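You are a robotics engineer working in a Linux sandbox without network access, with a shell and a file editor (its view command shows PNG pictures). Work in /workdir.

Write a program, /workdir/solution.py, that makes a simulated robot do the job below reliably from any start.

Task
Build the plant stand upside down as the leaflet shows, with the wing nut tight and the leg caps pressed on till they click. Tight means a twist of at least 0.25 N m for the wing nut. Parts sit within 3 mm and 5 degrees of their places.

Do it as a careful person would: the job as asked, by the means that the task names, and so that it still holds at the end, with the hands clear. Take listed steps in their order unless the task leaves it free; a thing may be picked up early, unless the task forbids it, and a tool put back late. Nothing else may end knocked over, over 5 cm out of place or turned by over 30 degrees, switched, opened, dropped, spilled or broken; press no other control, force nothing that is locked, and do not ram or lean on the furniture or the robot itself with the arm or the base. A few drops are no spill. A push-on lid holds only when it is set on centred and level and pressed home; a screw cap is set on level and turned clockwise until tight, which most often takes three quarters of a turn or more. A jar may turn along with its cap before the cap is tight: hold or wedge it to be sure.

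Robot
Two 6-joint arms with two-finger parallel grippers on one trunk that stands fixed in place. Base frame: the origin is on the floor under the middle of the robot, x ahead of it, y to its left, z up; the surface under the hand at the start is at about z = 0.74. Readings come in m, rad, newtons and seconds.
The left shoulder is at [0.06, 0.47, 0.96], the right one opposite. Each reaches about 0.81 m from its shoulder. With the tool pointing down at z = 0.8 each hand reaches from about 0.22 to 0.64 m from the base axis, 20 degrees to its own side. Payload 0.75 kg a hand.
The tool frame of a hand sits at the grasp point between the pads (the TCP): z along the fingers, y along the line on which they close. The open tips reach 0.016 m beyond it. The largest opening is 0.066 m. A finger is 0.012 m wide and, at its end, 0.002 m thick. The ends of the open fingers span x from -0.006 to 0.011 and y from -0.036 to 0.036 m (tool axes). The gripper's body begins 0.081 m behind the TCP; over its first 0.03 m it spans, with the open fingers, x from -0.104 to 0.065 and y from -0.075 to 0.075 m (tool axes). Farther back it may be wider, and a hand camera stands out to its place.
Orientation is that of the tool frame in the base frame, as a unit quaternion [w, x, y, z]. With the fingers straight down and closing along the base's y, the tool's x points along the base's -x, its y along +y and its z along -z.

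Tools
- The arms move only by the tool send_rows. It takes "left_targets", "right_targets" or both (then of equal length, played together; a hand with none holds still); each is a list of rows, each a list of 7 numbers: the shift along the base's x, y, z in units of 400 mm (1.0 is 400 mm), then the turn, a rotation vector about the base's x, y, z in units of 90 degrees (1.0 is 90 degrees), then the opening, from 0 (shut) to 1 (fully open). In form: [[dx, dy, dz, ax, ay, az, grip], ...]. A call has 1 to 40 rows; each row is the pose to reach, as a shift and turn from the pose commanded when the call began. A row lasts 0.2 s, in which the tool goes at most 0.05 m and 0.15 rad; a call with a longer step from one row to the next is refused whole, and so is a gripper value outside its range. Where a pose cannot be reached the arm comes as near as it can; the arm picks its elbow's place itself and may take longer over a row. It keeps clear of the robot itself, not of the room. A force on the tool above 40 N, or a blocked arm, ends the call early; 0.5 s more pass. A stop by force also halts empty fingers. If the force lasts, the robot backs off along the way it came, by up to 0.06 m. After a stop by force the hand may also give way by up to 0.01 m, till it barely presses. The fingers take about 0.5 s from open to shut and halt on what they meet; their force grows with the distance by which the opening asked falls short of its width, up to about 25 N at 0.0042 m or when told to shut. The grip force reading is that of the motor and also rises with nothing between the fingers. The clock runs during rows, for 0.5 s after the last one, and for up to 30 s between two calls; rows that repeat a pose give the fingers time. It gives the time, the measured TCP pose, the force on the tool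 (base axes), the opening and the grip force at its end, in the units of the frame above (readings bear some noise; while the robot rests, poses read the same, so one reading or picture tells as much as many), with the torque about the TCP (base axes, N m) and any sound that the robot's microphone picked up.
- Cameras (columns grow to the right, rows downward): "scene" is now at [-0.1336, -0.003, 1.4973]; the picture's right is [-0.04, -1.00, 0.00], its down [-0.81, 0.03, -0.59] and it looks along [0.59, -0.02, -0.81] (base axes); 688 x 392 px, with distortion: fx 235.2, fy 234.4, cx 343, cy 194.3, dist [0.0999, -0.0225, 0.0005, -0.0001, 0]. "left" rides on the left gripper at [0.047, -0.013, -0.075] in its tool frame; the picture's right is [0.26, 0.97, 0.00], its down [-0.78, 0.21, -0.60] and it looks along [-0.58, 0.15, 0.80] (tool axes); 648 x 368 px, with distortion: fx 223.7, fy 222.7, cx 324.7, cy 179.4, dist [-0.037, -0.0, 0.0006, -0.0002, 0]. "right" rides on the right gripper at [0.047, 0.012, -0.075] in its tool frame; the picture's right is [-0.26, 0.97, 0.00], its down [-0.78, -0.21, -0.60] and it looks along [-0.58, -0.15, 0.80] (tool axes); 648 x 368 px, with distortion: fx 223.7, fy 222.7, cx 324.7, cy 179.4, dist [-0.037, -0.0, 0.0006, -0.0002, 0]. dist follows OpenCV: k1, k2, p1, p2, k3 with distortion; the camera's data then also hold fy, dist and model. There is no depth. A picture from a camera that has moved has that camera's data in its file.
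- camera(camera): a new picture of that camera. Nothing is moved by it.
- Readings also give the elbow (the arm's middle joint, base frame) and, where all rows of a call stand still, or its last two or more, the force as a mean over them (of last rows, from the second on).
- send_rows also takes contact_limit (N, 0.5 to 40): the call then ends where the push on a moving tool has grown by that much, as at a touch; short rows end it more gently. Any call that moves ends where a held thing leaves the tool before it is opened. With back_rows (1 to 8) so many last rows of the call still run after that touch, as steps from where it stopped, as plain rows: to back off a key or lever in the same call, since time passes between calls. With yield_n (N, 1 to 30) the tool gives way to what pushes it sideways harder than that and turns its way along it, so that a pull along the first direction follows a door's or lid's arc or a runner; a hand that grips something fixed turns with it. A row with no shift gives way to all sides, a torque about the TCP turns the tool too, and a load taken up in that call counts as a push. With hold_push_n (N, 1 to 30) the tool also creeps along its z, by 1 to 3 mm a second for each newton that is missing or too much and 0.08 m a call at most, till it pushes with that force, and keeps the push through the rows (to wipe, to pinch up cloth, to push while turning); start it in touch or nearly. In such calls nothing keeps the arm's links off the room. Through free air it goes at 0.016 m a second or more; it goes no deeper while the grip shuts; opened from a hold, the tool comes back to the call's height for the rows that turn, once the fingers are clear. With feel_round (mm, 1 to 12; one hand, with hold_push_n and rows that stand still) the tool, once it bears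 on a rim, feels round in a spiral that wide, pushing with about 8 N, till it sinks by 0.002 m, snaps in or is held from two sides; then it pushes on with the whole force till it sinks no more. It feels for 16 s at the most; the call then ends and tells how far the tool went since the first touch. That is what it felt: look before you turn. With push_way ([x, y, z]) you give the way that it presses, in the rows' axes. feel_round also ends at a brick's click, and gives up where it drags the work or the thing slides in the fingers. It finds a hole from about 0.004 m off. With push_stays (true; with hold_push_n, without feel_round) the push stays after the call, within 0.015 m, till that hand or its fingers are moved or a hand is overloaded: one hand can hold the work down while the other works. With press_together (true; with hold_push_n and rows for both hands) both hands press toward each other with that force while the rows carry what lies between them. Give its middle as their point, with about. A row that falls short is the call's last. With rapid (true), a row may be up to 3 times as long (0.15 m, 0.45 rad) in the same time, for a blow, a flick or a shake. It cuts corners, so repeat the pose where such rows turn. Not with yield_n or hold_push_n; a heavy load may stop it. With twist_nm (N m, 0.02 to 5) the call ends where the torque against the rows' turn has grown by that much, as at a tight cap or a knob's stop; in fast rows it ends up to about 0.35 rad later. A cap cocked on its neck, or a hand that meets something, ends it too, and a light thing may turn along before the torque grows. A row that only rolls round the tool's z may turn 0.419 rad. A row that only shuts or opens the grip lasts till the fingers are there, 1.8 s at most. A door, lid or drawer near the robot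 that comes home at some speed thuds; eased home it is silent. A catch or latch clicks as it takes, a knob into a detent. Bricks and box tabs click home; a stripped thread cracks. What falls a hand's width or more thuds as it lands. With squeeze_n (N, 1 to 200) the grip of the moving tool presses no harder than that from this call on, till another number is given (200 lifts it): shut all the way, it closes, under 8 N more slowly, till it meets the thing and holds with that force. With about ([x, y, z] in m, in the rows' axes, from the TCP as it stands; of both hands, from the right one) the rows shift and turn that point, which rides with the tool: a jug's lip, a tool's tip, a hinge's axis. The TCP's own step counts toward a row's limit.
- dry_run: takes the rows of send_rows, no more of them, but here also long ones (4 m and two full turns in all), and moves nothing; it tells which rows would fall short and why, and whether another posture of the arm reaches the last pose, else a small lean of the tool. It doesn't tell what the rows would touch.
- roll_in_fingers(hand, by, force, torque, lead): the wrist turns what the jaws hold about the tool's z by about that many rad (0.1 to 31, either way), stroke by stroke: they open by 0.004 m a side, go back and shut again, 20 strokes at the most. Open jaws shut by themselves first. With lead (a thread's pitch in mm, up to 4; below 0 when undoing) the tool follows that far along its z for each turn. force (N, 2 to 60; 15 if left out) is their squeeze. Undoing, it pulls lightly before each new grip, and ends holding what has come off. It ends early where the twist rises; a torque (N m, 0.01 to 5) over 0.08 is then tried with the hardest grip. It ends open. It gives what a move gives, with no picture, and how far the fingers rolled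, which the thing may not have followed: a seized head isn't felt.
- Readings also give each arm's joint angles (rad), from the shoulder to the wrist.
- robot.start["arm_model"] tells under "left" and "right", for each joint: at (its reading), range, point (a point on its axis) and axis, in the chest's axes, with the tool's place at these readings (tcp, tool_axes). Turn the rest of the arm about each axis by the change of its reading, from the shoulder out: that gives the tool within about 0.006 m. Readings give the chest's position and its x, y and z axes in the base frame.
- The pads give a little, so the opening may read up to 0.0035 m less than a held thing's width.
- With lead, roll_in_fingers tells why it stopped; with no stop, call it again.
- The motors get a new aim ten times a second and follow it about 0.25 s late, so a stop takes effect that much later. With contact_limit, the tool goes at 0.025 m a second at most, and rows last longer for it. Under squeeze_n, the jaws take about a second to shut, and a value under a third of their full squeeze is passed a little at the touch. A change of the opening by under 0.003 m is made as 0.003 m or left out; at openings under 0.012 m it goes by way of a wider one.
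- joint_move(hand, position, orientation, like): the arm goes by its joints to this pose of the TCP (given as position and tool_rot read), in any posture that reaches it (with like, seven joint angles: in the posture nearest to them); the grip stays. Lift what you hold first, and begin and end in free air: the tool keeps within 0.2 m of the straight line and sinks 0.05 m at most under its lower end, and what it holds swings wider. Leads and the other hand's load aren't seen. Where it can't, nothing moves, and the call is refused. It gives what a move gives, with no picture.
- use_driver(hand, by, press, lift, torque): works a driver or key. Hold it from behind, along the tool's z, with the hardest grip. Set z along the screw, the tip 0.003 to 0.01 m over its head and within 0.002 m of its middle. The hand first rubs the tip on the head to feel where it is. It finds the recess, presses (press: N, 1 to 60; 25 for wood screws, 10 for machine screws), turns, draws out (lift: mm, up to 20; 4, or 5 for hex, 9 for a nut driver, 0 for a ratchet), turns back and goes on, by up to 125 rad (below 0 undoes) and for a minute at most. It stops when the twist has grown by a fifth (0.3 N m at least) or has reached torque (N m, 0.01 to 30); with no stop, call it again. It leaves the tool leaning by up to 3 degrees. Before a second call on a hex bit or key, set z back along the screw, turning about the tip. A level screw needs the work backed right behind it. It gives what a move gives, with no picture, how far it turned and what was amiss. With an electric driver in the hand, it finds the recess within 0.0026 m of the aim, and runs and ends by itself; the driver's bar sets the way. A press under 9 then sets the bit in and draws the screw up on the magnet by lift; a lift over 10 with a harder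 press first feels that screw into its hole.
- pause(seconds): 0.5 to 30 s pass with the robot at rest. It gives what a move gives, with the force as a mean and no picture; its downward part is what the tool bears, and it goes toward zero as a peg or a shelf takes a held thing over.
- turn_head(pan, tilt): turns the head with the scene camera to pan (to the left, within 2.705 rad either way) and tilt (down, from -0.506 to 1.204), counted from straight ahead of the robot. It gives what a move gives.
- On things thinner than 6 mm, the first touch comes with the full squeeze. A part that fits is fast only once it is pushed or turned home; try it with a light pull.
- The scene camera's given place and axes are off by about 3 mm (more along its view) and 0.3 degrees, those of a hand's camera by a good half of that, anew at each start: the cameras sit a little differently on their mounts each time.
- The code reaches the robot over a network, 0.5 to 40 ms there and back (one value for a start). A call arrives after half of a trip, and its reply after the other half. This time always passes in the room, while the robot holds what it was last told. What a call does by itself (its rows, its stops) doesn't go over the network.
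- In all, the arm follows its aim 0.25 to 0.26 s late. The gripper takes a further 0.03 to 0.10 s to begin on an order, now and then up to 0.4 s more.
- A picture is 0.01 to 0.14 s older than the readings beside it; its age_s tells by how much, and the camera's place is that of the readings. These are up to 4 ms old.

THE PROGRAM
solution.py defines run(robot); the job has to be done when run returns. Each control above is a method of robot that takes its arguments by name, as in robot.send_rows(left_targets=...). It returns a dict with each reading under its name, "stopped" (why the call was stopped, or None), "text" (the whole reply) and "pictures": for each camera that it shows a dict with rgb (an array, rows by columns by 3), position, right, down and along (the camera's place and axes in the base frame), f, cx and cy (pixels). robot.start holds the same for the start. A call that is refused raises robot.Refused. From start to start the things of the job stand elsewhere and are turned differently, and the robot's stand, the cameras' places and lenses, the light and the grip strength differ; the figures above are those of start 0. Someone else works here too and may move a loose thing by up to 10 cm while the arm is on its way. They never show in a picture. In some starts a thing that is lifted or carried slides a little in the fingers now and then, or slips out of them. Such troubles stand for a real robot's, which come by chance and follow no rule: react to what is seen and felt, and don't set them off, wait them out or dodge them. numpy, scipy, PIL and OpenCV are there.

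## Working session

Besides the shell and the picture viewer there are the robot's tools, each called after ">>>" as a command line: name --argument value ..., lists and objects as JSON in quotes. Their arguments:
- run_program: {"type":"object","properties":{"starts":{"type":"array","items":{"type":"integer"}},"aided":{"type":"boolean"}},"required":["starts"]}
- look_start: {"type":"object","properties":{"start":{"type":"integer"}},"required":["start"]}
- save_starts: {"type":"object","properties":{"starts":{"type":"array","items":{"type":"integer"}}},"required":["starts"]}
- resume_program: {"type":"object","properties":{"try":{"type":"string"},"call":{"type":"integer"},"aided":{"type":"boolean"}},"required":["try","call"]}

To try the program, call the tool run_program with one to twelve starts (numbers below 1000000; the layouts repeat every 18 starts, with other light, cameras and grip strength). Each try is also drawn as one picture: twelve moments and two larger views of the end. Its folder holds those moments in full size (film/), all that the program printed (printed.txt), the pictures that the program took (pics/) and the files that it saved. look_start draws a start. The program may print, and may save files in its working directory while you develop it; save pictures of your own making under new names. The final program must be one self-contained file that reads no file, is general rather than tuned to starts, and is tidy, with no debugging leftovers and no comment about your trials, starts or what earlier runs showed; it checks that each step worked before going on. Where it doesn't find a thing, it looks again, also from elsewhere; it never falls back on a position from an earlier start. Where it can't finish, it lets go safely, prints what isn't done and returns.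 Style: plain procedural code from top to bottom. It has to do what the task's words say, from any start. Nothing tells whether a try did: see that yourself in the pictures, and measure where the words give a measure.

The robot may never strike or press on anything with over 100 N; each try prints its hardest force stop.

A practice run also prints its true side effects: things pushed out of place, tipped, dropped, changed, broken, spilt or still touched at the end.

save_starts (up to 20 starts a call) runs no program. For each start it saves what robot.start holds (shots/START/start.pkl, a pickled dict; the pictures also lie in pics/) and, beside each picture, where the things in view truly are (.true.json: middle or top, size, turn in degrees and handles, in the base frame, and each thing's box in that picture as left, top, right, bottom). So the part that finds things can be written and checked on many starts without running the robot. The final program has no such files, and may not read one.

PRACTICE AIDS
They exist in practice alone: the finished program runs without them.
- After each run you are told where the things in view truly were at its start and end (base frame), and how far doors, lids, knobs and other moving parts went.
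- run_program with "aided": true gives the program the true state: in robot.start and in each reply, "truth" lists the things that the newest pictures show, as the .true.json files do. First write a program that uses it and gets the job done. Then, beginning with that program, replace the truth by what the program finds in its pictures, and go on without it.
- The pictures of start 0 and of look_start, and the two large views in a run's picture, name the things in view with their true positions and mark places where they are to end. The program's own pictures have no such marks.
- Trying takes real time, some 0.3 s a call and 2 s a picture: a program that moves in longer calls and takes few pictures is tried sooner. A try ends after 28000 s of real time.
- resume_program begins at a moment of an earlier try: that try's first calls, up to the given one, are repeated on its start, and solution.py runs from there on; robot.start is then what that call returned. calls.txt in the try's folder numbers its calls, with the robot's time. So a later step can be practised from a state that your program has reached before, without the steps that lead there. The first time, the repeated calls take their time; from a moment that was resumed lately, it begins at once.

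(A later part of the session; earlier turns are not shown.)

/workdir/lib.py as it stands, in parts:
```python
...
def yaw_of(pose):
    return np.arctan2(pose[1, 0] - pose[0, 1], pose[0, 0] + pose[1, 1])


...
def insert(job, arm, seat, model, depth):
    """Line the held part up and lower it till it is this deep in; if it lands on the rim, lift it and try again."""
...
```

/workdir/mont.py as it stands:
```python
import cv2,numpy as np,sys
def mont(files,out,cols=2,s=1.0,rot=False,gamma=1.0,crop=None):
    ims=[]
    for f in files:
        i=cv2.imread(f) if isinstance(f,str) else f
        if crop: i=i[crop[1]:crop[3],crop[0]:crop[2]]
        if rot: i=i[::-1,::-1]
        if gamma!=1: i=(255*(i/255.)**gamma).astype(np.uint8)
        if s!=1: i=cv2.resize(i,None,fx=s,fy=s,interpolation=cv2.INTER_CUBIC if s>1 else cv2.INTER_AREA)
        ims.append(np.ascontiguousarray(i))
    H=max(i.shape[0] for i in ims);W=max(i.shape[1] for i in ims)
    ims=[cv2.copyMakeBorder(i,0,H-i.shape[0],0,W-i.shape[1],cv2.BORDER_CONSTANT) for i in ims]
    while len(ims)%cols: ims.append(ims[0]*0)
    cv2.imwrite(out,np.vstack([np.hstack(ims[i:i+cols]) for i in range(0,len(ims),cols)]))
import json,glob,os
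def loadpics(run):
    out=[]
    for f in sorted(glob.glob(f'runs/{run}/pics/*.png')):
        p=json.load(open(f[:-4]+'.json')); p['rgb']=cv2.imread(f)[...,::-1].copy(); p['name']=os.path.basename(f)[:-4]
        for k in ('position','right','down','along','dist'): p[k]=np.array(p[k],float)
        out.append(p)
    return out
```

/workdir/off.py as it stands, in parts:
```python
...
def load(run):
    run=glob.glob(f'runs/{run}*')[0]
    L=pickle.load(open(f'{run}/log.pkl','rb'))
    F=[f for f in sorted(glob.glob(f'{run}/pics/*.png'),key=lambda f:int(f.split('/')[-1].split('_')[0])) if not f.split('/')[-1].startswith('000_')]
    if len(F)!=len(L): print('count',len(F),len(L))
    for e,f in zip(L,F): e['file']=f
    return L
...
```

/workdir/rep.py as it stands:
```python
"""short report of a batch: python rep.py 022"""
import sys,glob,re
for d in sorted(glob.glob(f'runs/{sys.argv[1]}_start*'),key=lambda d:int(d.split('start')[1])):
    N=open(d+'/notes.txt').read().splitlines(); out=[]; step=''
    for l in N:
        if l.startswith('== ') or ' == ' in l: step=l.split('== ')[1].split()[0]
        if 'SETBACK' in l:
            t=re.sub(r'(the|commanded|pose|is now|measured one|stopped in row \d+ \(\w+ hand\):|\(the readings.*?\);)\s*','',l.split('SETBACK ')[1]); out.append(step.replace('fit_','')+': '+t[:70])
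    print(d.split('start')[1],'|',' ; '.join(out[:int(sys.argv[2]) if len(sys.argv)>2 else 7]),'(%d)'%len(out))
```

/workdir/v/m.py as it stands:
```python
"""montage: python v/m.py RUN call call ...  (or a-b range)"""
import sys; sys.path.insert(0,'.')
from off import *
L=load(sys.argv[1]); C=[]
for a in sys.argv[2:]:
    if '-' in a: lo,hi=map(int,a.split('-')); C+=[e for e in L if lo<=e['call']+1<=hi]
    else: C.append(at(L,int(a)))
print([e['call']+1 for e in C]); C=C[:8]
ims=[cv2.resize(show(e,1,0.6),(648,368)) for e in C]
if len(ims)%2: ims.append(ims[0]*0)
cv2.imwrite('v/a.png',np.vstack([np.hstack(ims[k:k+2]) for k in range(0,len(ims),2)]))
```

>>> run_program --starts '[144,146,148,150,152,153,158,159,155,138,164,161]'

```text
start 144: the program ran to its end; ended at 1234 s after 615 calls; force stops 0; side effects: none; picture: runs/030_start144/film.png
truly, at the start (base frame, m): oak top middle [0.486, -0.124, 0.764], turned 17.0 degrees; short gold leg middle [0.348, 0.148, 0.8], turned -111.0 degrees; short gold leg middle [0.325, -0.563, 0.8], turned 140.0 degrees; short gold leg middle [0.499, -0.385, 0.8], turned -90.0 degrees; short gold leg middle [0.495, 0.159, 0.8], turned -159.0 degrees; clamp disc middle [0.326, 0.296, 0.748], turned 9.0 degrees; leg cap middle [0.295, -0.368, 0.75], turned -114.0 degrees; leg cap middle [0.266, -0.261, 0.75], turned -3.0 degrees; leg cap middle [0.315, -0.306, 0.75], turned 44.0 degrees; leg cap middle [0.626, -0.364, 0.75], turned 89.0 degrees; wing nut middle [0.502, 0.375, 0.753], turned -33.0 degrees
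truly, at the end (base frame, m): oak top middle [0.346, -0.013, 0.764], turned 2.0 degrees; short gold leg middle [0.401, 0.046, 0.82], turned -178.0 degrees; short gold leg middle [0.405, -0.068, 0.82], turned 92.0 degrees; short gold leg middle [0.291, -0.072, 0.82], turned 2.0 degrees; short gold leg middle [0.287, 0.041, 0.82], turned -88.0 degrees; clamp disc middle [0.345, -0.013, 0.771], turned -34.0 degrees; leg cap middle [0.446, -0.106, 0.876], turned -178.0 degrees; leg cap middle [0.245, 0.08, 0.876], turned 2.0 degrees; leg cap middle [0.439, 0.088, 0.876], turned 92.0 degrees; leg cap middle [0.253, -0.114, 0.876], turned 3.0 degrees; wing nut middle [0.346, -0.013, 0.791], turned 129.0 degrees; stop pin middle [0.32, 0.89, 0.77], turned -90.0 degrees; stop pin middle [0.37, 0.89, 0.77], turned -90.0 degrees; stop pin middle [0.42, 0.89, 0.77], turned -90.0 degrees; stop pin middle [0.32, 0.94, 0.77], turned -90.0 degrees; pin holder middle [0.37, 0.915, 0.751], turned -90.0 degrees
The stand is built.
0 setbacks

start 146: the program ran to its end; ended at 1340 s after 685 calls; force stops 0; side effects: none; picture: runs/030_start146/film.png
truly, at the start (base frame, m): oak top middle [0.533, -0.041, 0.764], turned -87.0 degrees; short gold leg middle [0.468, 0.184, 0.8], turned -40.0 degrees; short gold leg middle [0.6, -0.415, 0.8], turned -84.0 degrees; short gold leg middle [0.494, -0.232, 0.8], turned -86.0 degrees; short gold leg middle [0.659, 0.263, 0.8], turned 30.0 degrees; clamp disc middle [0.471, 0.399, 0.748], turned -49.0 degrees; leg cap middle [0.531, -0.554, 0.75], turned 26.0 degrees; leg cap middle [0.408, -0.386, 0.75], turned -124.0 degrees; leg cap middle [0.375, -0.237, 0.75], turned -146.0 degrees; leg cap middle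 [0.594, -0.201, 0.75], turned 165.0 degrees; wing nut middle [0.642, 0.449, 0.753], turned 118.0 degrees
truly, at the end (base frame, m): oak top middle [0.405, -0.002, 0.764], turned -88.0 degrees; short gold leg middle [0.461, 0.057, 0.82], turned -178.0 degrees; short gold leg middle [0.35, -0.06, 0.82], turned 2.0 degrees; short gold leg middle [0.464, -0.056, 0.82], turned 92.0 degrees; short gold leg middle [0.347, 0.053, 0.82], turned -88.0 degrees; clamp disc middle [0.405, -0.001, 0.771], turned 24.0 degrees; leg cap middle [0.311, -0.101, 0.876], turned 92.0 degrees; leg cap middle [0.506, -0.095, 0.876], turned -179.0 degrees; leg cap middle [0.306, 0.092, 0.876], turned -178.0 degrees; leg cap middle [0.5, 0.098, 0.876], turned -89.0 degrees; wing nut middle [0.405, -0.002, 0.791], turned -34.0 degrees; stop pin middle [0.42, 0.94, 0.77], turned -90.0 degrees
The stand is built.
3 setbacks

start 148: the program ran to its end; ended at 1252 s after 628 calls; force stops 0; side effects: none; picture: runs/030_start148/film.png
truly, at the start (base frame, m): oak top middle [0.472, -0.12, 0.764], turned -176.0 degrees; short gold leg middle [0.452, 0.123, 0.8], turned 69.0 degrees; short gold leg middle [0.379, -0.534, 0.8], turned -146.0 degrees; short gold leg middle [0.459, -0.352, 0.8], turned 9.0 degrees; short gold leg middle [0.606, 0.108, 0.8], turned -51.0 degrees; clamp disc middle [0.446, 0.305, 0.748], turned 112.0 degrees; leg cap middle [0.561, -0.356, 0.75], turned -160.0 degrees; leg cap middle [0.314, -0.207, 0.75], turned -95.0 degrees; leg cap middle [0.545, -0.469, 0.75], turned -144.0 degrees; leg cap middle [0.315, -0.061, 0.75], turned -174.0 degrees; wing nut middle [0.601, 0.28, 0.753], turned -119.0 degrees
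truly, at the end (base frame, m): oak top middle [0.37, -0.018, 0.764], turned -175.0 degrees; short gold leg middle [0.422, 0.045, 0.82], turned -174.0 degrees; short gold leg middle [0.432, -0.07, 0.82], turned 95.0 degrees; short gold leg middle [0.319, -0.08, 0.82], turned 6.0 degrees; short gold leg middle [0.309, 0.033, 0.82], turned -84.0 degrees; clamp disc middle [0.369, -0.018, 0.771], turned 72.0 degrees; leg cap middle [0.283, -0.124, 0.876], turned -85.0 degrees; leg cap middle [0.457, 0.088, 0.876], turned -84.0 degrees; leg cap middle [0.476, -0.106, 0.876], turned -175.0 degrees; leg cap middle [0.265, 0.069, 0.876], turned -174.0 degrees; wing nut middle [0.37, -0.018, 0.791], turned -51.0 degrees; stop pin middle [0.37, 0.89, 0.77], turned -90.0 degrees; stop pin middle [0.42, 0.89, 0.77], turned -90.0 degrees; stop pin middle [0.47, 0.89, 0.77], turned -90.0 degrees; stop pin middle [0.37, 0.94, 0.77], turned -90.0 degrees; pin holder middle [0.42, 0.915, 0.751], turned -90.0 degrees
The stand is built.
1 setbacks

start 150: the program ran to its end; ended at 1758 s after 468 calls; force stops 0; side effects: none; picture: runs/030_start150/film.png
truly, at the start (base frame, m): oak top middle [0.39, 0.008, 0.764], turned -90.0 degrees; short gold leg middle [0.28, 0.255, 0.8], turned -73.0 degrees; short gold leg middle [0.468, -0.33, 0.8], turned -94.0 degrees; short gold leg middle [0.31, -0.211, 0.8], turned 86.0 degrees; short gold leg middle [0.451, 0.251, 0.8], turned -6.0 degrees; clamp disc middle [0.246, 0.493, 0.748], turned 127.0 degrees; leg cap middle [0.267, -0.369, 0.75], turned 103.0 degrees; leg cap middle [0.218, 0.023, 0.75], turned -28.0 degrees; leg cap middle [0.457, -0.192, 0.75], turned 78.0 degrees; leg cap middle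 [0.403, -0.431, 0.75], turned -77.0 degrees; wing nut middle [0.395, 0.372, 0.753], turned 44.0 degrees; leaflet middle [0.691, -0.081, 0.873], turned -92.0 degrees
truly, at the end (base frame, m): oak top middle [0.39, 0.008, 0.764], turned -90.0 degrees; short gold leg middle [0.28, 0.255, 0.8], turned -73.0 degrees; short gold leg middle [0.468, -0.33, 0.8], turned -94.0 degrees; short gold leg middle [0.351, -0.268, 0.8], turned 89.0 degrees; short gold leg middle [0.451, 0.251, 0.8], turned -6.0 degrees; clamp disc middle [0.246, 0.493, 0.748], turned 127.0 degrees; leg cap middle [0.267, -0.369, 0.75], turned 103.0 degrees; leg cap middle [0.218, 0.023, 0.75], turned -28.0 degrees; leg cap middle [0.457, -0.192, 0.75], turned 78.0 degrees; leg cap middle [0.403, -0.431, 0.75], turned -77.0 degrees; wing nut middle [0.395, 0.372, 0.753], turned 44.0 degrees
Stopped, because the nut is not to be seen. Not done: finding the parts, placing the top, gathering the parts, sharing out the caps, a leg, a leg, a leg, a leg, the disc, the wing nut, a cap, a cap, a cap, a cap.
8 setbacks

start 152: the program ran to its end; ended at 1244 s after 623 calls; force stops 0; side effects: none; picture: runs/030_start152/film.png
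truly, at the start (base frame, m): oak top middle [0.4, 0.033, 0.764], turned -86.0 degrees; short gold leg middle [0.37, 0.254, 0.8], turned 33.0 degrees; short gold leg middle [0.414, -0.216, 0.8], turned -101.0 degrees; short gold leg middle [0.572, -0.235, 0.8], turned 123.0 degrees; short gold leg middle [0.528, 0.258, 0.8], turned -126.0 degrees; clamp disc middle [0.377, 0.47, 0.748], turned -121.0 degrees; leg cap middle [0.301, -0.179, 0.75], turned 169.0 degrees; leg cap middle [0.328, -0.321, 0.75], turned -158.0 degrees; leg cap middle [0.423, -0.348, 0.75], turned 67.0 degrees; leg cap middle [0.302, -0.46, 0.75], turned -63.0 degrees; wing nut middle [0.509, 0.378, 0.753], turned -30.0 degrees
truly, at the end (base frame, m): oak top middle [0.359, -0.011, 0.764], turned -86.0 degrees; short gold leg middle [0.412, 0.05, 0.82], turned -176.0 degrees; short gold leg middle [0.42, -0.063, 0.82], turned 94.0 degrees; short gold leg middle [0.306, -0.071, 0.82], turned 4.0 degrees; short gold leg middle [0.298, 0.042, 0.82], turned -86.0 degrees; clamp disc middle [0.359, -0.011, 0.771], turned 175.0 degrees; leg cap middle [0.255, 0.079, 0.876], turned -176.0 degrees; leg cap middle [0.449, 0.092, 0.876], turned -86.0 degrees; leg cap middle [0.269, -0.114, 0.876], turned -176.0 degrees; leg cap middle [0.463, -0.1, 0.876], turned -86.0 degrees; wing nut middle [0.359, -0.011, 0.791], turned 135.0 degrees
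The stand is built.
0 setbacks

start 153: the program ran to its end; ended at 1322 s after 704 calls; force stops 0; side effects: none; picture: runs/030_start153/film.png
truly, at the start (base frame, m): oak top middle [0.451, -0.098, 0.764], turned -94.0 degrees; short gold leg middle [0.328, 0.13, 0.8], turned -148.0 degrees; short gold leg middle [0.313, -0.325, 0.8], turned -144.0 degrees; short gold leg middle [0.518, -0.378, 0.8], turned 164.0 degrees; short gold leg middle [0.511, 0.128, 0.8], turned 11.0 degrees; clamp disc middle [0.337, 0.39, 0.748], turned -99.0 degrees; leg cap middle [0.399, -0.435, 0.75], turned 133.0 degrees; leg cap middle [0.46, -0.506, 0.75], turned 82.0 degrees; leg cap middle [0.417, -0.371, 0.75], turned -78.0 degrees; leg cap middle [0.28, -0.485, 0.75], turned -58.0 degrees; wing nut middle [0.516, 0.228, 0.753], turned 117.0 degrees; leaflet middle [0.721, -0.117, 0.873], turned -93.0 degrees; felt pad carton middle [0.78, -0.58, 0.78], turned -96.0 degrees
truly, at the end (base frame, m): oak top middle [0.357, 0.008, 0.764], turned -94.0 degrees; short gold leg middle [0.418, 0.061, 0.82], turned 176.0 degrees; short gold leg middle [0.41, -0.053, 0.82], turned 86.0 degrees; short gold leg middle [0.296, -0.045, 0.82], turned -4.0 degrees; short gold leg middle [0.304, 0.069, 0.82], turned -94.0 degrees; clamp disc middle [0.357, 0.008, 0.771], turned -148.0 degrees; leg cap middle [0.461, 0.097, 0.876], turned -95.0 degrees; leg cap middle [0.253, -0.082, 0.876], turned 176.0 degrees; leg cap middle [0.267, 0.111, 0.876], turned -95.0 degrees; leg cap middle [0.447, -0.096, 0.876], turned -4.0 degrees; wing nut middle [0.357, 0.008, 0.791], turned -89.0 degrees; stop pin middle [0.27, 0.89, 0.77], turned -90.0 degrees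; stop pin middle [0.32, 0.89, 0.77], turned -90.0 degrees; stop pin middle [0.37, 0.89, 0.77], turned -90.0 degrees; pin holder middle [0.32, 0.915, 0.751], turned -90.0 degrees; stop pin middle [0.27, 0.94, 0.77], turned -90.0 degrees
The stand is built.
0 setbacks

start 158: the program ran to its end; ended at 1217 s after 616 calls; force stops 0; side effects: none; picture: runs/030_start158/film.png
truly, at the start (base frame, m): oak top middle [0.496, -0.085, 0.764], turned -2.0 degrees; short gold leg middle [0.33, 0.131, 0.8], turned -110.0 degrees; short gold leg middle [0.347, -0.418, 0.8], turned 106.0 degrees; short gold leg middle [0.569, -0.314, 0.8], turned -20.0 degrees; short gold leg middle [0.541, 0.238, 0.8], turned -171.0 degrees; clamp disc middle [0.331, 0.386, 0.748], turned 58.0 degrees; leg cap middle [0.551, -0.43, 0.75], turned -140.0 degrees; leg cap middle [0.322, -0.186, 0.75], turned -52.0 degrees; leg cap middle [0.457, -0.458, 0.75], turned 22.0 degrees; leg cap middle [0.458, -0.357, 0.75], turned 64.0 degrees; wing nut middle [0.332, 0.247, 0.753], turned 72.0 degrees
truly, at the end (base frame, m): oak top middle [0.355, 0.003, 0.764], turned -8.0 degrees; short gold leg middle [0.42, 0.051, 0.82], turned 172.0 degrees; short gold leg middle [0.403, -0.061, 0.82], turned 82.0 degrees; short gold leg middle [0.291, -0.044, 0.82], turned -8.0 degrees; short gold leg middle [0.307, 0.067, 0.82], turned -98.0 degrees; clamp disc middle [0.355, 0.004, 0.771], turned 27.0 degrees; leg cap middle [0.246, -0.078, 0.876], turned -99.0 degrees; leg cap middle [0.273, 0.113, 0.876], turned -98.0 degrees; leg cap middle [0.436, -0.107, 0.876], turned 82.0 degrees; leg cap middle [0.465, 0.085, 0.876], turned 81.0 degrees; wing nut middle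 [0.355, 0.003, 0.791], turned -47.0 degrees; stop pin middle [0.32, 0.94, 0.77], turned -90.0 degrees; stop pin middle [0.37, 0.94, 0.77], turned -90.0 degrees; stop pin middle [0.42, 0.94, 0.77], turned -90.0 degrees
The stand is built.
1 setbacks

start 159: the program ran to its end; ended at 1371 s after 672 calls; force stops 0; side effects: none; picture: runs/030_start159/film.png
truly, at the start (base frame, m): oak top middle [0.462, 0.034, 0.764], turned -85.0 degrees; short gold leg middle [0.378, 0.299, 0.8], turned 146.0 degrees; short gold leg middle [0.443, -0.236, 0.8], turned 147.0 degrees; short gold leg middle [0.602, -0.216, 0.8], turned 98.0 degrees; short gold leg middle [0.561, 0.241, 0.8], turned 167.0 degrees; clamp disc middle [0.462, 0.5, 0.748], turned 120.0 degrees; leg cap middle [0.452, -0.394, 0.75], turned 121.0 degrees; leg cap middle [0.331, -0.129, 0.75], turned -9.0 degrees; leg cap middle [0.556, -0.435, 0.75], turned 70.0 degrees; leg cap middle [0.553, -0.131, 0.75], turned -3.0 degrees; wing nut middle [0.626, 0.351, 0.753], turned -12.0 degrees
truly, at the end (base frame, m): oak top middle [0.375, -0.022, 0.764], turned -81.0 degrees; short gold leg middle [0.422, 0.043, 0.82], turned -171.0 degrees; short gold leg middle [0.44, -0.069, 0.82], turned 99.0 degrees; short gold leg middle [0.327, -0.087, 0.82], turned 9.0 degrees; short gold leg middle [0.31, 0.026, 0.82], turned -81.0 degrees; clamp disc middle [0.376, -0.023, 0.771], turned 61.0 degrees; leg cap middle [0.486, -0.103, 0.876], turned 99.0 degrees; leg cap middle [0.456, 0.089, 0.876], turned -82.0 degrees; leg cap middle [0.293, -0.133, 0.876], turned -171.0 degrees; leg cap middle [0.264, 0.06, 0.876], turned 8.0 degrees; wing nut middle [0.375, -0.022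, 0.791], turned 147.0 degrees
The stand is built.
3 setbacks

start 155: the program ran to its end; ended at 1235 s after 613 calls; force stops 0; side effects: none; picture: runs/030_start155/film.png
truly, at the start (base frame, m): oak top middle [0.479, -0.01, 0.764], turned -91.0 degrees; short gold leg middle [0.362, 0.199, 0.8], turned 156.0 degrees; short gold leg middle [0.394, -0.225, 0.8], turned -24.0 degrees; short gold leg middle [0.36, -0.536, 0.8], turned 121.0 degrees; short gold leg middle [0.508, 0.251, 0.8], turned -171.0 degrees; clamp disc middle [0.42, 0.442, 0.748], turned -140.0 degrees; leg cap middle [0.612, -0.435, 0.75], turned 177.0 degrees; leg cap middle [0.644, -0.245, 0.75], turned 8.0 degrees; leg cap middle [0.399, -0.431, 0.75], turned -63.0 degrees; leg cap middle [0.296, -0.398, 0.75], turned 114.0 degrees; wing nut middle [0.627, 0.336, 0.753], turned -31.0 degrees; leaflet middle [0.75, 0.003, 0.873], turned -85.0 degrees
truly, at the end (base frame, m): oak top middle [0.347, 0.003, 0.764], turned -90.0 degrees; short gold leg middle [0.405, 0.061, 0.82], turned -180.0 degrees; short gold leg middle [0.29, -0.054, 0.82], turned 0.0 degrees; short gold leg middle [0.405, -0.054, 0.82], turned 90.0 degrees; short gold leg middle [0.29, 0.06, 0.82], turned -90.0 degrees; clamp disc middle [0.347, 0.004, 0.771], turned 154.0 degrees; leg cap middle [0.25, -0.094, 0.876], turned -90.0 degrees; leg cap middle [0.445, 0.101, 0.876], turned 89.0 degrees; leg cap middle [0.445, -0.094, 0.876], turned -90.0 degrees; leg cap middle [0.25, 0.1, 0.876], turned 180.0 degrees; wing nut middle [0.347, 0.003, 0.791], turned -26.0 degrees; stop pin middle [0.32, 0.94, 0.77], turned -90.0 degrees; stop pin middle [0.37, 0.94, 0.77], turned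 -90.0 degrees; stop pin middle [0.42, 0.94, 0.77], turned -90.0 degrees
The stand is built.
1 setbacks

start 138: the program ran to its end; ended at 1310 s after 678 calls; force stops 0; side effects: none; picture: runs/030_start138/film.png
truly, at the start (base frame, m): oak top middle [0.537, 0.084, 0.764], turned -100.0 degrees; short gold leg middle [0.388, 0.396, 0.8], turned -109.0 degrees; short gold leg middle [0.408, -0.193, 0.8], turned 125.0 degrees; short gold leg middle [0.677, -0.224, 0.8], turned 171.0 degrees; short gold leg middle [0.618, 0.3, 0.8], turned -76.0 degrees; clamp disc middle [0.464, 0.568, 0.748], turned -85.0 degrees; leg cap middle [0.476, -0.374, 0.75], turned 114.0 degrees; leg cap middle [0.453, -0.423, 0.75], turned 95.0 degrees; leg cap middle [0.511, -0.247, 0.75], turned -79.0 degrees; leg cap middle [0.511, -0.291, 0.75], turned -74.0 degrees; wing nut middle [0.618, 0.428, 0.753], turned 71.0 degrees
truly, at the end (base frame, m): oak top middle [0.393, 0.041, 0.764], turned -96.0 degrees; short gold leg middle [0.456, 0.092, 0.82], turned 174.0 degrees; short gold leg middle [0.444, -0.021, 0.82], turned 84.0 degrees; short gold leg middle [0.33, -0.009, 0.82], turned -6.0 degrees; short gold leg middle [0.342, 0.104, 0.82], turned -96.0 degrees; clamp disc middle [0.393, 0.042, 0.771], turned -157.0 degrees; leg cap middle [0.286, -0.044, 0.876], turned 174.0 degrees; leg cap middle [0.479, -0.065, 0.876], turned 174.0 degrees; leg cap middle [0.5, 0.127, 0.876], turned -6.0 degrees; leg cap middle [0.307, 0.148, 0.876], turned -6.0 degrees; wing nut middle [0.393, 0.041, 0.791], turned -156.0 degrees
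The stand is built.
4 setbacks

start 164: the program ran to its end; ended at 969 s after 457 calls; force stops 0; side effects: none; picture: runs/030_start164/film.png
truly, at the start (base frame, m): oak top middle [0.533, -0.041, 0.764], turned -87.0 degrees; short gold leg middle [0.468, 0.184, 0.8], turned -40.0 degrees; short gold leg middle [0.6, -0.415, 0.8], turned -84.0 degrees; short gold leg middle [0.494, -0.232, 0.8], turned -86.0 degrees; short gold leg middle [0.659, 0.263, 0.8], turned 30.0 degrees; clamp disc middle [0.471, 0.399, 0.748], turned -49.0 degrees; leg cap middle [0.531, -0.554, 0.75], turned 26.0 degrees; leg cap middle [0.408, -0.386, 0.75], turned -124.0 degrees; leg cap middle [0.375, -0.237, 0.75], turned -146.0 degrees; leg cap middle [0.594, -0.201, 0.75], turned 165.0 degrees; wing nut middle [0.642, 0.449, 0.753], turned 118.0 degrees
truly, at the end (base frame, m): oak top middle [0.402, 0.001, 0.764], turned -88.0 degrees; short gold leg middle [0.457, 0.261, 0.8], turned -41.0 degrees; short gold leg middle [0.566, -0.072, 0.81], turned -6.0 degrees; short gold leg middle [0.435, -0.048, 0.82], turned 147.0 degrees; short gold leg middle [0.659, 0.263, 0.8], turned 30.0 degrees; clamp disc middle [0.471, 0.399, 0.748], turned -49.0 degrees; leg cap middle [0.531, -0.554, 0.75], turned 26.0 degrees; leg cap middle [0.408, -0.386, 0.75], turned -124.0 degrees; leg cap middle [0.534, 0.315, 0.75], turned -79.0 degrees; leg cap middle [0.366, 0.371, 0.75], turned -105.0 degrees; wing nut middle [0.642, 0.449, 0.753], turned 118.0 degrees; stop pin middle [0.42, 0.94, 0.77], turned -90.0 degrees
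Stopped, because the leg is not where it was. Not done: a leg, a leg, a leg, a leg, the disc, the wing nut, a cap, a cap, a cap, a cap.
8 setbacks

start 161: the program ran to its end; ended at 1624 s after 438 calls; force stops 0; side effects: none; picture: runs/030_start161/film.png
truly, at the start (base frame, m): oak top middle [0.407, -0.125, 0.764], turned -79.0 degrees; short gold leg middle [0.399, 0.099, 0.8], turned 27.0 degrees; short gold leg middle [0.577, -0.495, 0.8], turned -3.0 degrees; short gold leg middle [0.387, -0.551, 0.8], turned 147.0 degrees; short gold leg middle [0.552, 0.126, 0.8], turned 122.0 degrees; clamp disc middle [0.431, 0.308, 0.748], turned -135.0 degrees; leg cap middle [0.257, -0.493, 0.75], turned 14.0 degrees; leg cap middle [0.38, -0.341, 0.75], turned 153.0 degrees; leg cap middle [0.412, -0.398, 0.75], turned -52.0 degrees; leg cap middle [0.591, -0.237, 0.75], turned -17.0 degrees; wing nut middle [0.663, 0.243, 0.753], turned -9.0 degrees
truly, at the end (base frame, m): oak top middle [0.407, -0.125, 0.764], turned -79.0 degrees; short gold leg middle [0.399, 0.099, 0.8], turned 27.0 degrees; short gold leg middle [0.577, -0.495, 0.8], turned -3.0 degrees; short gold leg middle [0.316, -0.595, 0.8], turned 139.0 degrees; short gold leg middle [0.552, 0.126, 0.8], turned 122.0 degrees; clamp disc middle [0.431, 0.308, 0.748], turned -135.0 degrees; leg cap middle [0.257, -0.493, 0.75], turned 14.0 degrees; leg cap middle [0.38, -0.341, 0.75], turned 153.0 degrees; leg cap middle [0.412, -0.398, 0.75], turned -52.0 degrees; leg cap middle [0.591, -0.237, 0.75], turned -17.0 degrees; wing nut middle [0.663, 0.243, 0.753], turned -9.0 degrees; stop pin middle [0.32, 0.84, 0.77], turned -90.0 degrees; stop pin middle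 [0.37, 0.84, 0.77], turned -90.0 degrees; stop pin middle [0.42, 0.84, 0.77], turned -90.0 degrees; stop pin middle [0.32, 0.89, 0.77], turned -90.0 degrees; pin holder middle [0.37, 0.865, 0.751], turned -90.0 degrees
Stopped, because the cap is not to be seen. Not done: finding the parts, placing the top, gathering the parts, sharing out the caps, a leg, a leg, a leg, a leg, the disc, the wing nut, a cap, a cap, a cap, a cap.
8 setbacks
```

```bash
cd /workdir; python rep.py 030 9; for s in 150 161; do echo "#### $s"; grep -v calib runs/030_start$s/notes.txt | cut -c1-150 | head -40; done
```

```text
138 | leg: right arm was stopped: held thing left tool; call 204 ; leg: right arm was stopped: held thing left tool; call 269 ; leg: leg is not where it was call 277 ; nut: left arm was stopped: held thing left tool; call 440 (4)
144 |  (0)
146 | share_caps: cap needs anor grasp call 109 ; nut: nut has slipped call 436 ; nut: left arm was stopped: held thing left tool; call 507 (3)
148 | nut: nut has slipped call 378 (1)
150 | get_bearings: nut is not to be seen call 88 ; get_bearings: nut is not to be seen call 143 ; get_bearings: nut is not to be seen call 192 ; get_bearings: nut is not to be seen call 252 ; get_bearings: nut is not to be seen call 306 ; get_bearings: nut is not to be seen call 356 ; get_bearings: nut is not to be seen call 409 ; get_bearings: nut is not to be seen call 466 (8)
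152 |  (0)
153 |  (0)
155 | share_caps: leg has been moved call 88 (1)
158 | leg: leg is not where it was call 274 (1)
159 | place_top: left arm was stopped: held thing left tool; call 91 ; place_top: leg has been moved call 101 ; nut: left arm was stopped: held thing left tool; call 414 (3)
161 | get_bearings: cap is not to be seen call 86 ; get_bearings: cap is not to be seen call 139 ; get_bearings: cap is not to be seen call 188 ; get_bearings: cap is not to be seen call 238 ; get_bearings: cap is not to be seen call 287 ; get_bearings: cap is not to be seen call 335 ; get_bearings: cap is not to be seen call 383 ; get_bearings: cap is not to be seen call 437 (8)
164 | leg: leg does not sit well in fingers call 213 ; leg: right arm was stopped: held thing left tool; call 220 ; leg: right arm was stopped: held thing left tool; call 237 ; leg: right arm was stopped: held thing left tool; call 257 ; leg: leg does not go on call 408 ; leg: right arm was stopped: held thing left tool; call 428 ; leg: leg is not where it was call 451 ; leg: leg is not where it was call 456 (8)
#### 150
mount 1.0
mount 0.99
== get_bearings call 3 t 0
  found top [0.39  0.009 0.76 ] 0 tilt 0.0 309 0.88
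  found leg [0.408 0.214 0.74 ] -6 tilt 0.0 239 0.82
  found leg [0.232 0.28  0.74 ] -73 tilt 0.0 233 0.83
  found leg [ 0.43  -0.285  0.74 ] -95 tilt 0.0 235 0.81
  found leg [ 0.347 -0.253  0.74 ] 85 tilt 0.0 237 0.89
  found disc [ 0.781 -0.459  0.74 ] 0 tilt 0.0 109 0.7
  found cap [ 0.458 -0.193  0.74 ] -12 tilt 0.0 94 0.96
  found cap [ 0.404 -0.433  0.74 ] 15 tilt 0.0 100 1.0
  found cap [ 0.268 -0.371  0.74 ] 14 tilt 0.0 75 0.76
  found cap [0.411 0.367 0.74 ] -38 tilt 0.0 76 0.75
SETBACK the nut is not to be seen call 88
== get_bearings call 88 t 13
SETBACK the nut is not to be seen call 143
== get_bearings call 143 t 19
SETBACK the nut is not to be seen call 192
== get_bearings call 192 t 26
SETBACK the nut is not to be seen call 252
== get_bearings call 252 t 33
SETBACK the nut is not to be seen call 306
== get_bearings call 306 t 39
SETBACK the nut is not to be seen call 356
== get_bearings call 356 t 46
SETBACK the nut is not to be seen call 409
== get_bearings call 409 t 54
SETBACK the nut is not to be seen call 466
== withdraw call 466 t 61
#### 161
mount 0.98
mount 0.97
== get_bearings call 3 t 0
  found top [ 0.409 -0.124  0.76 ] 11 tilt 0.0 290 0.87
  found leg [0.386 0.046 0.74 ] 27 tilt 0.0 227 0.81
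  found leg [ 0.445 -0.539  0.74 ] 146 tilt 0.0 284 0.97
  found leg [0.612 0.115 0.74 ] 121 tilt 0.0 205 0.77
  found leg [ 0.537 -0.531  0.74 ] -3 tilt 0.0 231 0.82
  found disc [0.435 0.309 0.74 ] 0 tilt 0.0 147 0.93
  found cap [ 0.418 -0.399  0.74 ] 39 tilt 0.0 77 0.87
  found cap [ 0.599 -0.236  0.74 ] -15 tilt 0.0 91 0.94
  found cap [ 0.386 -0.342  0.74 ] -24 tilt 0.0 56 0.85
  found nut [0.662 0.244 0.74 ] -9 tilt 0.0 118 0.89
SETBACK the cap is not to be seen call 86
== get_bearings call 86 t 12
SETBACK the cap is not to be seen call 139
== get_bearings call 139 t 18
SETBACK the cap is not to be seen call 188
== get_bearings call 188 t 24
SETBACK the cap is not to be seen call 238
== get_bearings call 238 t 30
SETBACK the cap is not to be seen call 287
== get_bearings call 287 t 36
SETBACK the cap is not to be seen call 335
== get_bearings call 335 t 42
SETBACK the cap is not to be seen call 383
== get_bearings call 383 t 48
SETBACK the cap is not to be seen call 437
== withdraw call 437 t 54
```

```bash
cd /workdir; sed -n '/== fit_leg/,$p' runs/030_start164/notes.txt | grep -v "^TEXT" | cut -c1-160 | head -70
```

```text
== fit_leg call 183 t 17
 relocate right leg to [ 0.472 -0.408  0.74 ]
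 took right leg [ 0.552 -0.379  0.74 ] lean 0.15 op 0.0158 [-0.  -0.   0.2] call 193
 took right leg [ 0.475 -0.409  0.74 ] lean 0.15 op 0.0158 [-0.4  0.1  1.2] call 208
 bring right leg cost 2.31 torque 9.0 r 0.575
  hold leg 44 0.28 [  4.2   0.2 -11.5   0.9 -19.   -2.2]
SETBACK the leg does not sit well in the fingers call 213
== fit_leg call 213 t 20
  hold leg 128 0.94 [-33.2   0.1   4.9   0.7 320.7  -2.1]
SETBACK the right arm was stopped: stopped in row 21 (right hand): the held thing left the tool; the commanded pose is now the measured one call 220
== fit_leg call 220 t 20
  below 20 0.15 [  -6.7    1.2  -37.   -83.4   39.  -187.5]
  found leg [ 0.531 -0.206  0.74 ] 152 tilt 0.05 190 0.99
 took right leg [ 0.531 -0.205  0.741] lean 0.3 op 0.0158 [ 0.4 -0.1  0.8] call 233
 bring right leg cost 2.99 torque 8.8 r 0.574
SETBACK the right arm was stopped: stopped in row 31 (right hand): the held thing left the tool; the commanded pose is now the measured one call 237
== fit_leg call 237 t 26
  below 35 0.19 [   6.    10.5  -34.7  121.7   -8.2 -207.8]
  found leg [ 0.447 -0.148  0.74 ] -103 tilt 0.0 278 0.91
 took right leg [ 0.435 -0.144  0.74 ] lean 0.15 op 0.0158 [-0.1  0.6  0.4] call 252
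 bring right leg cost 3.07 torque 9.0 r 0.579
SETBACK the right arm was stopped: stopped in row 4 (right hand): the held thing left the tool; the commanded pose is now the measured one call 257
== fit_leg call 257 t 29
  below 114 0.63 [ -9.5   2.1 -13.2  43.6  50.4 -22.1]
  found leg [ 0.534 -0.134  0.74 ] -87 tilt 0.0 264 0.99
 drag right leg to [ 0.418 -0.21   0.74 ]
 took right leg [ 0.533 -0.134  0.74 ] lean 0.0 op 0.0158 [ 0.4 -0.3  2.6] call 273
  slid 1 2.0 steps 7 lag [-1.7 10.   6.4  4.1  1.3 -1.6] [ 2.2  2.5 -2.9]
 took right leg [ 0.421 -0.209  0.74 ] lean 0.15 op 0.0158 [-0.2  0.3  0.8] call 292
 bring right leg cost 2.31 torque 9.0 r 0.575
  hold leg 152 0.9 [-3.7  0.4 -0.1  3.4 36.4 -1.1]
  aligned 2 [-0.7 -0.1  0.8  1.8  4.5 -4.8] call 307
  sink 0:16.7 3:16.7 6:16.8
  in [-0.8 -0.4 16.8  1.5  4.5  0.5]
  aligned 5 [-0.3 -0.8  0.5 -6.1  6.7  0.2] call 336
  sink 0:16.7 3:16.4 6:16.2
  in [-0.3 -1.  16.7  1.   3.8 -0.5]
  aligned 7 [-0.  -1.2  0.6 -4.7  3.6 -4.3] call 376
  sink 0:16.4 3:16.3 6:16.1
  in [-0.8 -1.1 16.2  3.9  2.8 -5.6]
  aligned 3 [-0.7 -0.3 -0.1 -3.2  2.5  2. ] call 389
  sink 0:15.7 3:15.5 6:15.3
  in [-0.5 -1.2 16.   4.9  1.1  1.5]
  aligned 2 [-0.4 -0.1 -0.4 -3.4  1.7 -4.2] call 404
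  sink 0:15.4 3:15.3 6:15.1
  in [ 0.2 -0.4 16.2  3.9  2.3 -3.7]
SETBACK the leg does not go on call 408
== fit_leg call 408 t 40
 took right leg [ 0.462 -0.149  0.74 ] lean 0.15 op 0.0158 [ 1.  -0.1 -1.4] call 423
 bring right leg cost 2.61 torque 9.0 r 0.577
SETBACK the right arm was stopped: stopped in row 15 (right hand): the held thing left the tool; the commanded pose is now the measured one call 428
== fit_leg call 428 t 41
  below 75 0.37 [   5.2  -15.   -42.9 -105.   -43.9  377.5]
  found leg [ 0.521 -0.035  0.74 ] -94 tilt 0.0 235 0.82
 drag right leg to [ 0.507 -0.261  0.74 ]
tight way right -0.06
  see leg 144 0.54 [  4.8   8.6  -7.5  -0.4   0.9 -90.3]
  found leg [ 0.487 -0.036  0.76 ] -123 tilt 0.0 138 0.66
SETBACK the leg is not where it was call 451
== fit_leg call 451 t 64
 relocate right leg to [ 0.577 -0.138  0.74 ]
tight way right -0.03
  see leg 108 0.54 [ -3.2   1.   -1.4  12.2  14.1 -56.4]
  found leg [ 0.504 -0.108  0.763] -7 tilt 0.27 233 0.93
SETBACK the leg is not where it was call 456
== withdraw call 456 t 76
```

```bash
cd /workdir; python v/m.py 028_start128 1 >/dev/null; python - <<'EOF'
import sys; sys.path.insert(0,'.')
from off import *
ims=[]
for r in ('030_start150','030_start161'):
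    L=load(r); ims.append(cv2.resize(cv2.imread(L[0]['file'])[40:260,130:560],None,fx=2.6,fy=2.6,interpolation=cv2.INTER_CUBIC))
cv2.imwrite('v/b.png',np.vstack(ims))
EOF
python v/m.py 030_start164 213 220 292 307 311 336 340 408
```

```text
[213, 218, 294, 307, 311, 336, 340, 408]
```

View /workdir/v/b.png

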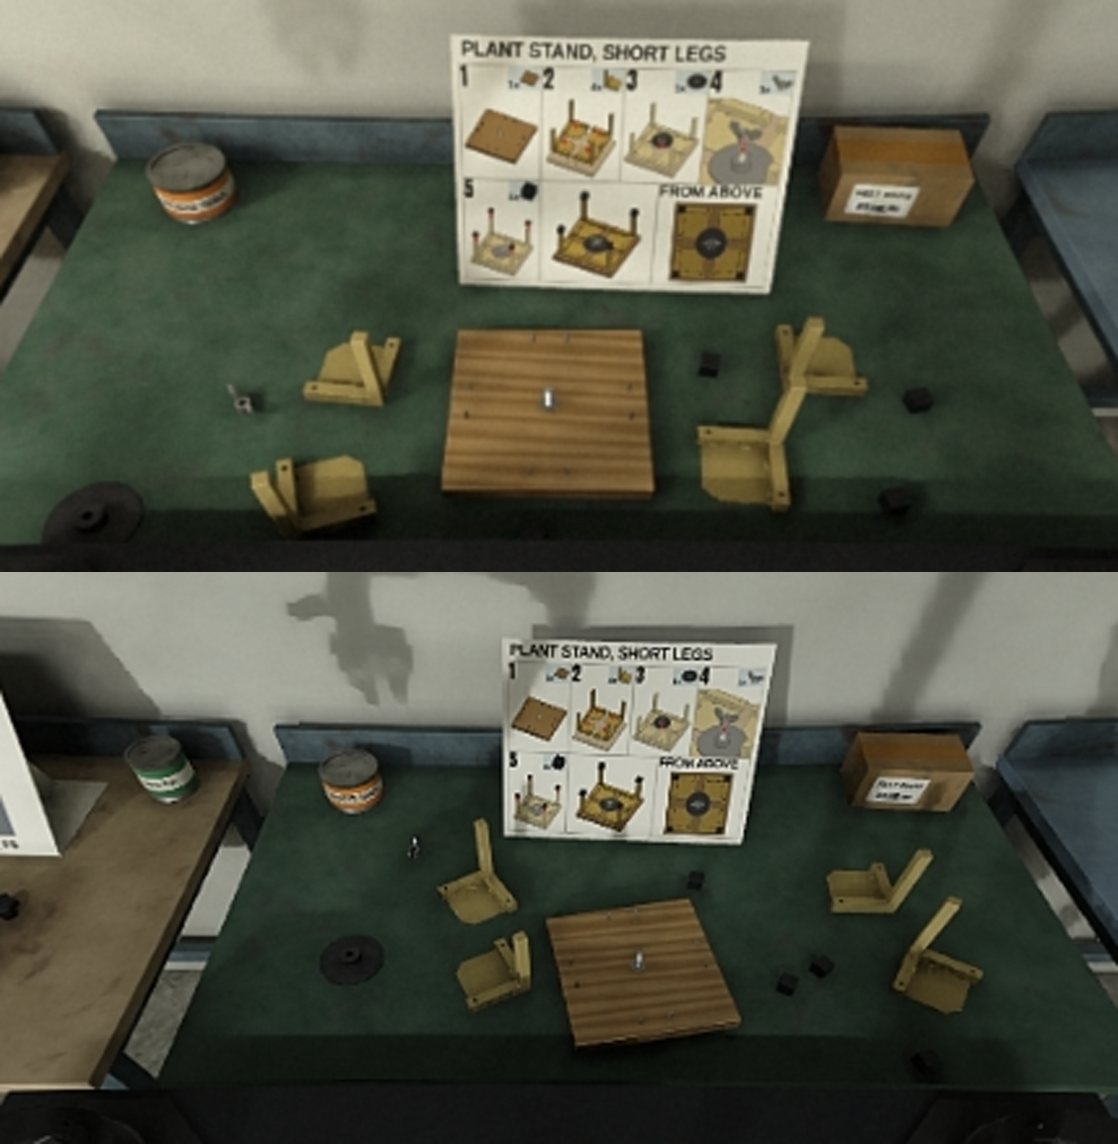

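View /workdir/v/a.png

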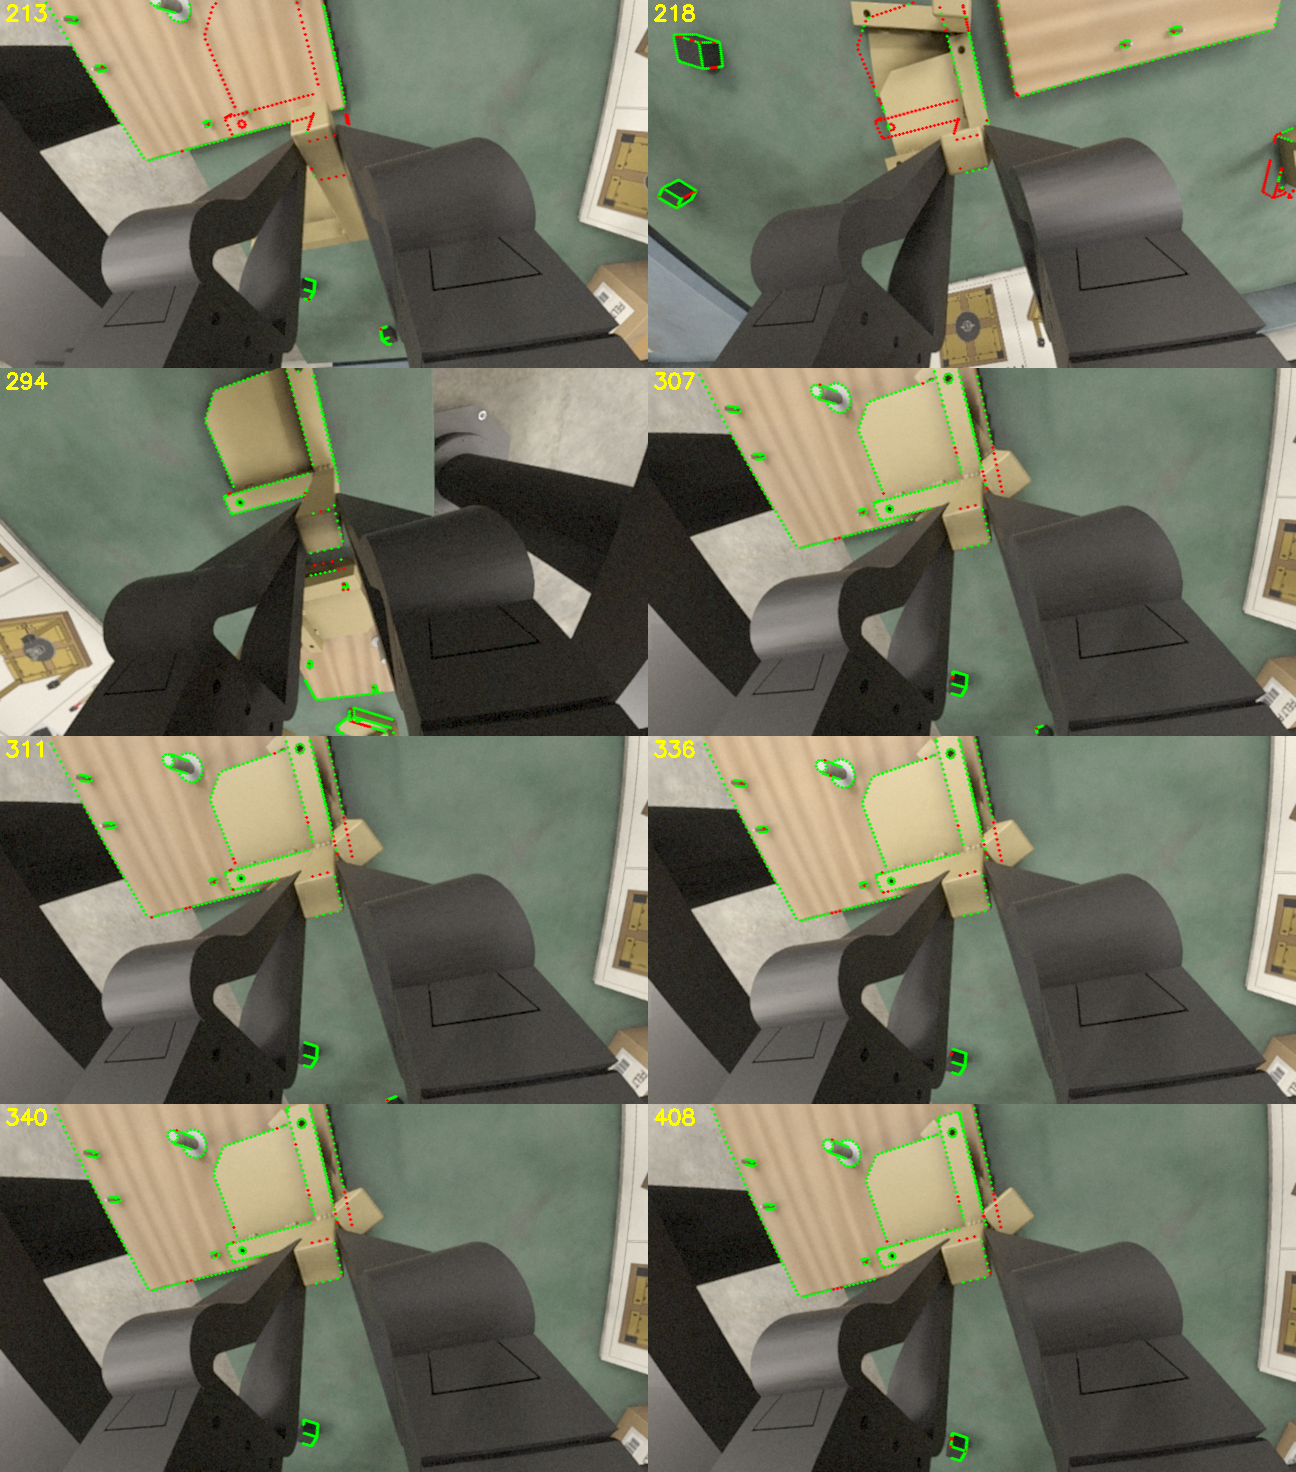

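```bash
cd /workdir; sed -n '/== place_top/,/== fit_leg/p' runs/030_start164/notes.txt | cut -c1-130; python v/m.py 030_start164 186 195 198 202 205 210 213 223; python - <<'EOF'
import sys; sys.path.insert(0,'.')
from off import *
L=load('030_start164')
for e in L:
    if 180<e['call']<262: print(e['call']+1,e['hand'],[ (t['pose'][:3,3].round(3).tolist(),round(np.degrees(yaw_of(t['pose'])))) if t['pose'] is not None else None for t in e['things'][1:5] if t['pose'] is None or t['pose'][1,3]<0])
EOF
```

```text
== place_top call 58 t 8
site [ 0.4 -0. ] 2 0.627 now inf ['leg']
 relocate left leg to [0.405 0.256 0.74 ]
 took left leg [0.416 0.179 0.74 ] lean 0.0 op 0.0158 [0.2 0.1 0.4] call 65
site [ 0.4 -0. ] 2 0.627 now inf []
 took right top [ 0.53 -0.04  0.76] lean 0.3 op 0.0092 [-0.   0.7 -0.7] call 84
  slid 1 2.5 steps 7 lag [ 14.  -11.6   2.    4.9   3.9  -0.2] [ 6.8  2.9 -0.9]
== gather_parts call 95 t 10
== share_caps call 95 t 10
 relocate right cap to [ 0.34  -0.017  0.76 ]
 took right cap [ 0.371 -0.237  0.74 ] lean 0.0 op 0.0223 [ 0.8  0.1 -1.1] call 101
 relocate right cap to [0.38  0.058 0.76 ]
 took right cap [ 0.591 -0.201  0.74 ] lean 0.3 op 0.0223 [ 0.  -0.4 -0.2] call 116
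 relocate left cap to [0.372 0.372 0.74 ]
 took left cap [0.389 0.059 0.76 ] lean 0.0 op 0.0223 [-0.3  0.3 -0.2] call 138
  hold cap 57 0.97 [ 0.  -0.  -3.6 -2.  -0.9  1.2]
 relocate left cap to [0.54  0.316 0.74 ]
 took left cap [ 0.35  -0.017  0.76 ] lean 0.0 op 0.0223 [ 0.4  0.1 -0.9] call 164
== fit_leg call 183 t 17
[187, 195, 197, 203, 205, 210, 213, 223]
183 left [([0.568, -0.385, 0.74], -84)]
187 right [([0.568, -0.385, 0.74], -84)]
189 right [([0.552, -0.379, 0.74], -84)]
195 right [([0.552, -0.379, 0.74], -84)]
197 right [([0.552, -0.379, 0.74], -84)]
203 right [([0.474, -0.407, 0.74], -84)]
205 right [([0.474, -0.408, 0.74], -84)]
210 right [([0.475, -0.409, 0.74], -84)]
213 right [([0.475, -0.409, 0.74], -84)]
218 right [([0.505, -0.104, 0.805], 92)]
223 right [None]
225 right [None]
228 right [([0.531, -0.206, 0.74], 152)]
230 right [([0.531, -0.205, 0.741], 152)]
235 right [([0.531, -0.205, 0.741], 152)]
240 right [None]
242 None [None]
246 right [([0.447, -0.148, 0.74], -103)]
248 right [([0.435, -0.144, 0.74], -103)]
254 right [([0.435, -0.144, 0.74], -103)]
260 right [None]
```

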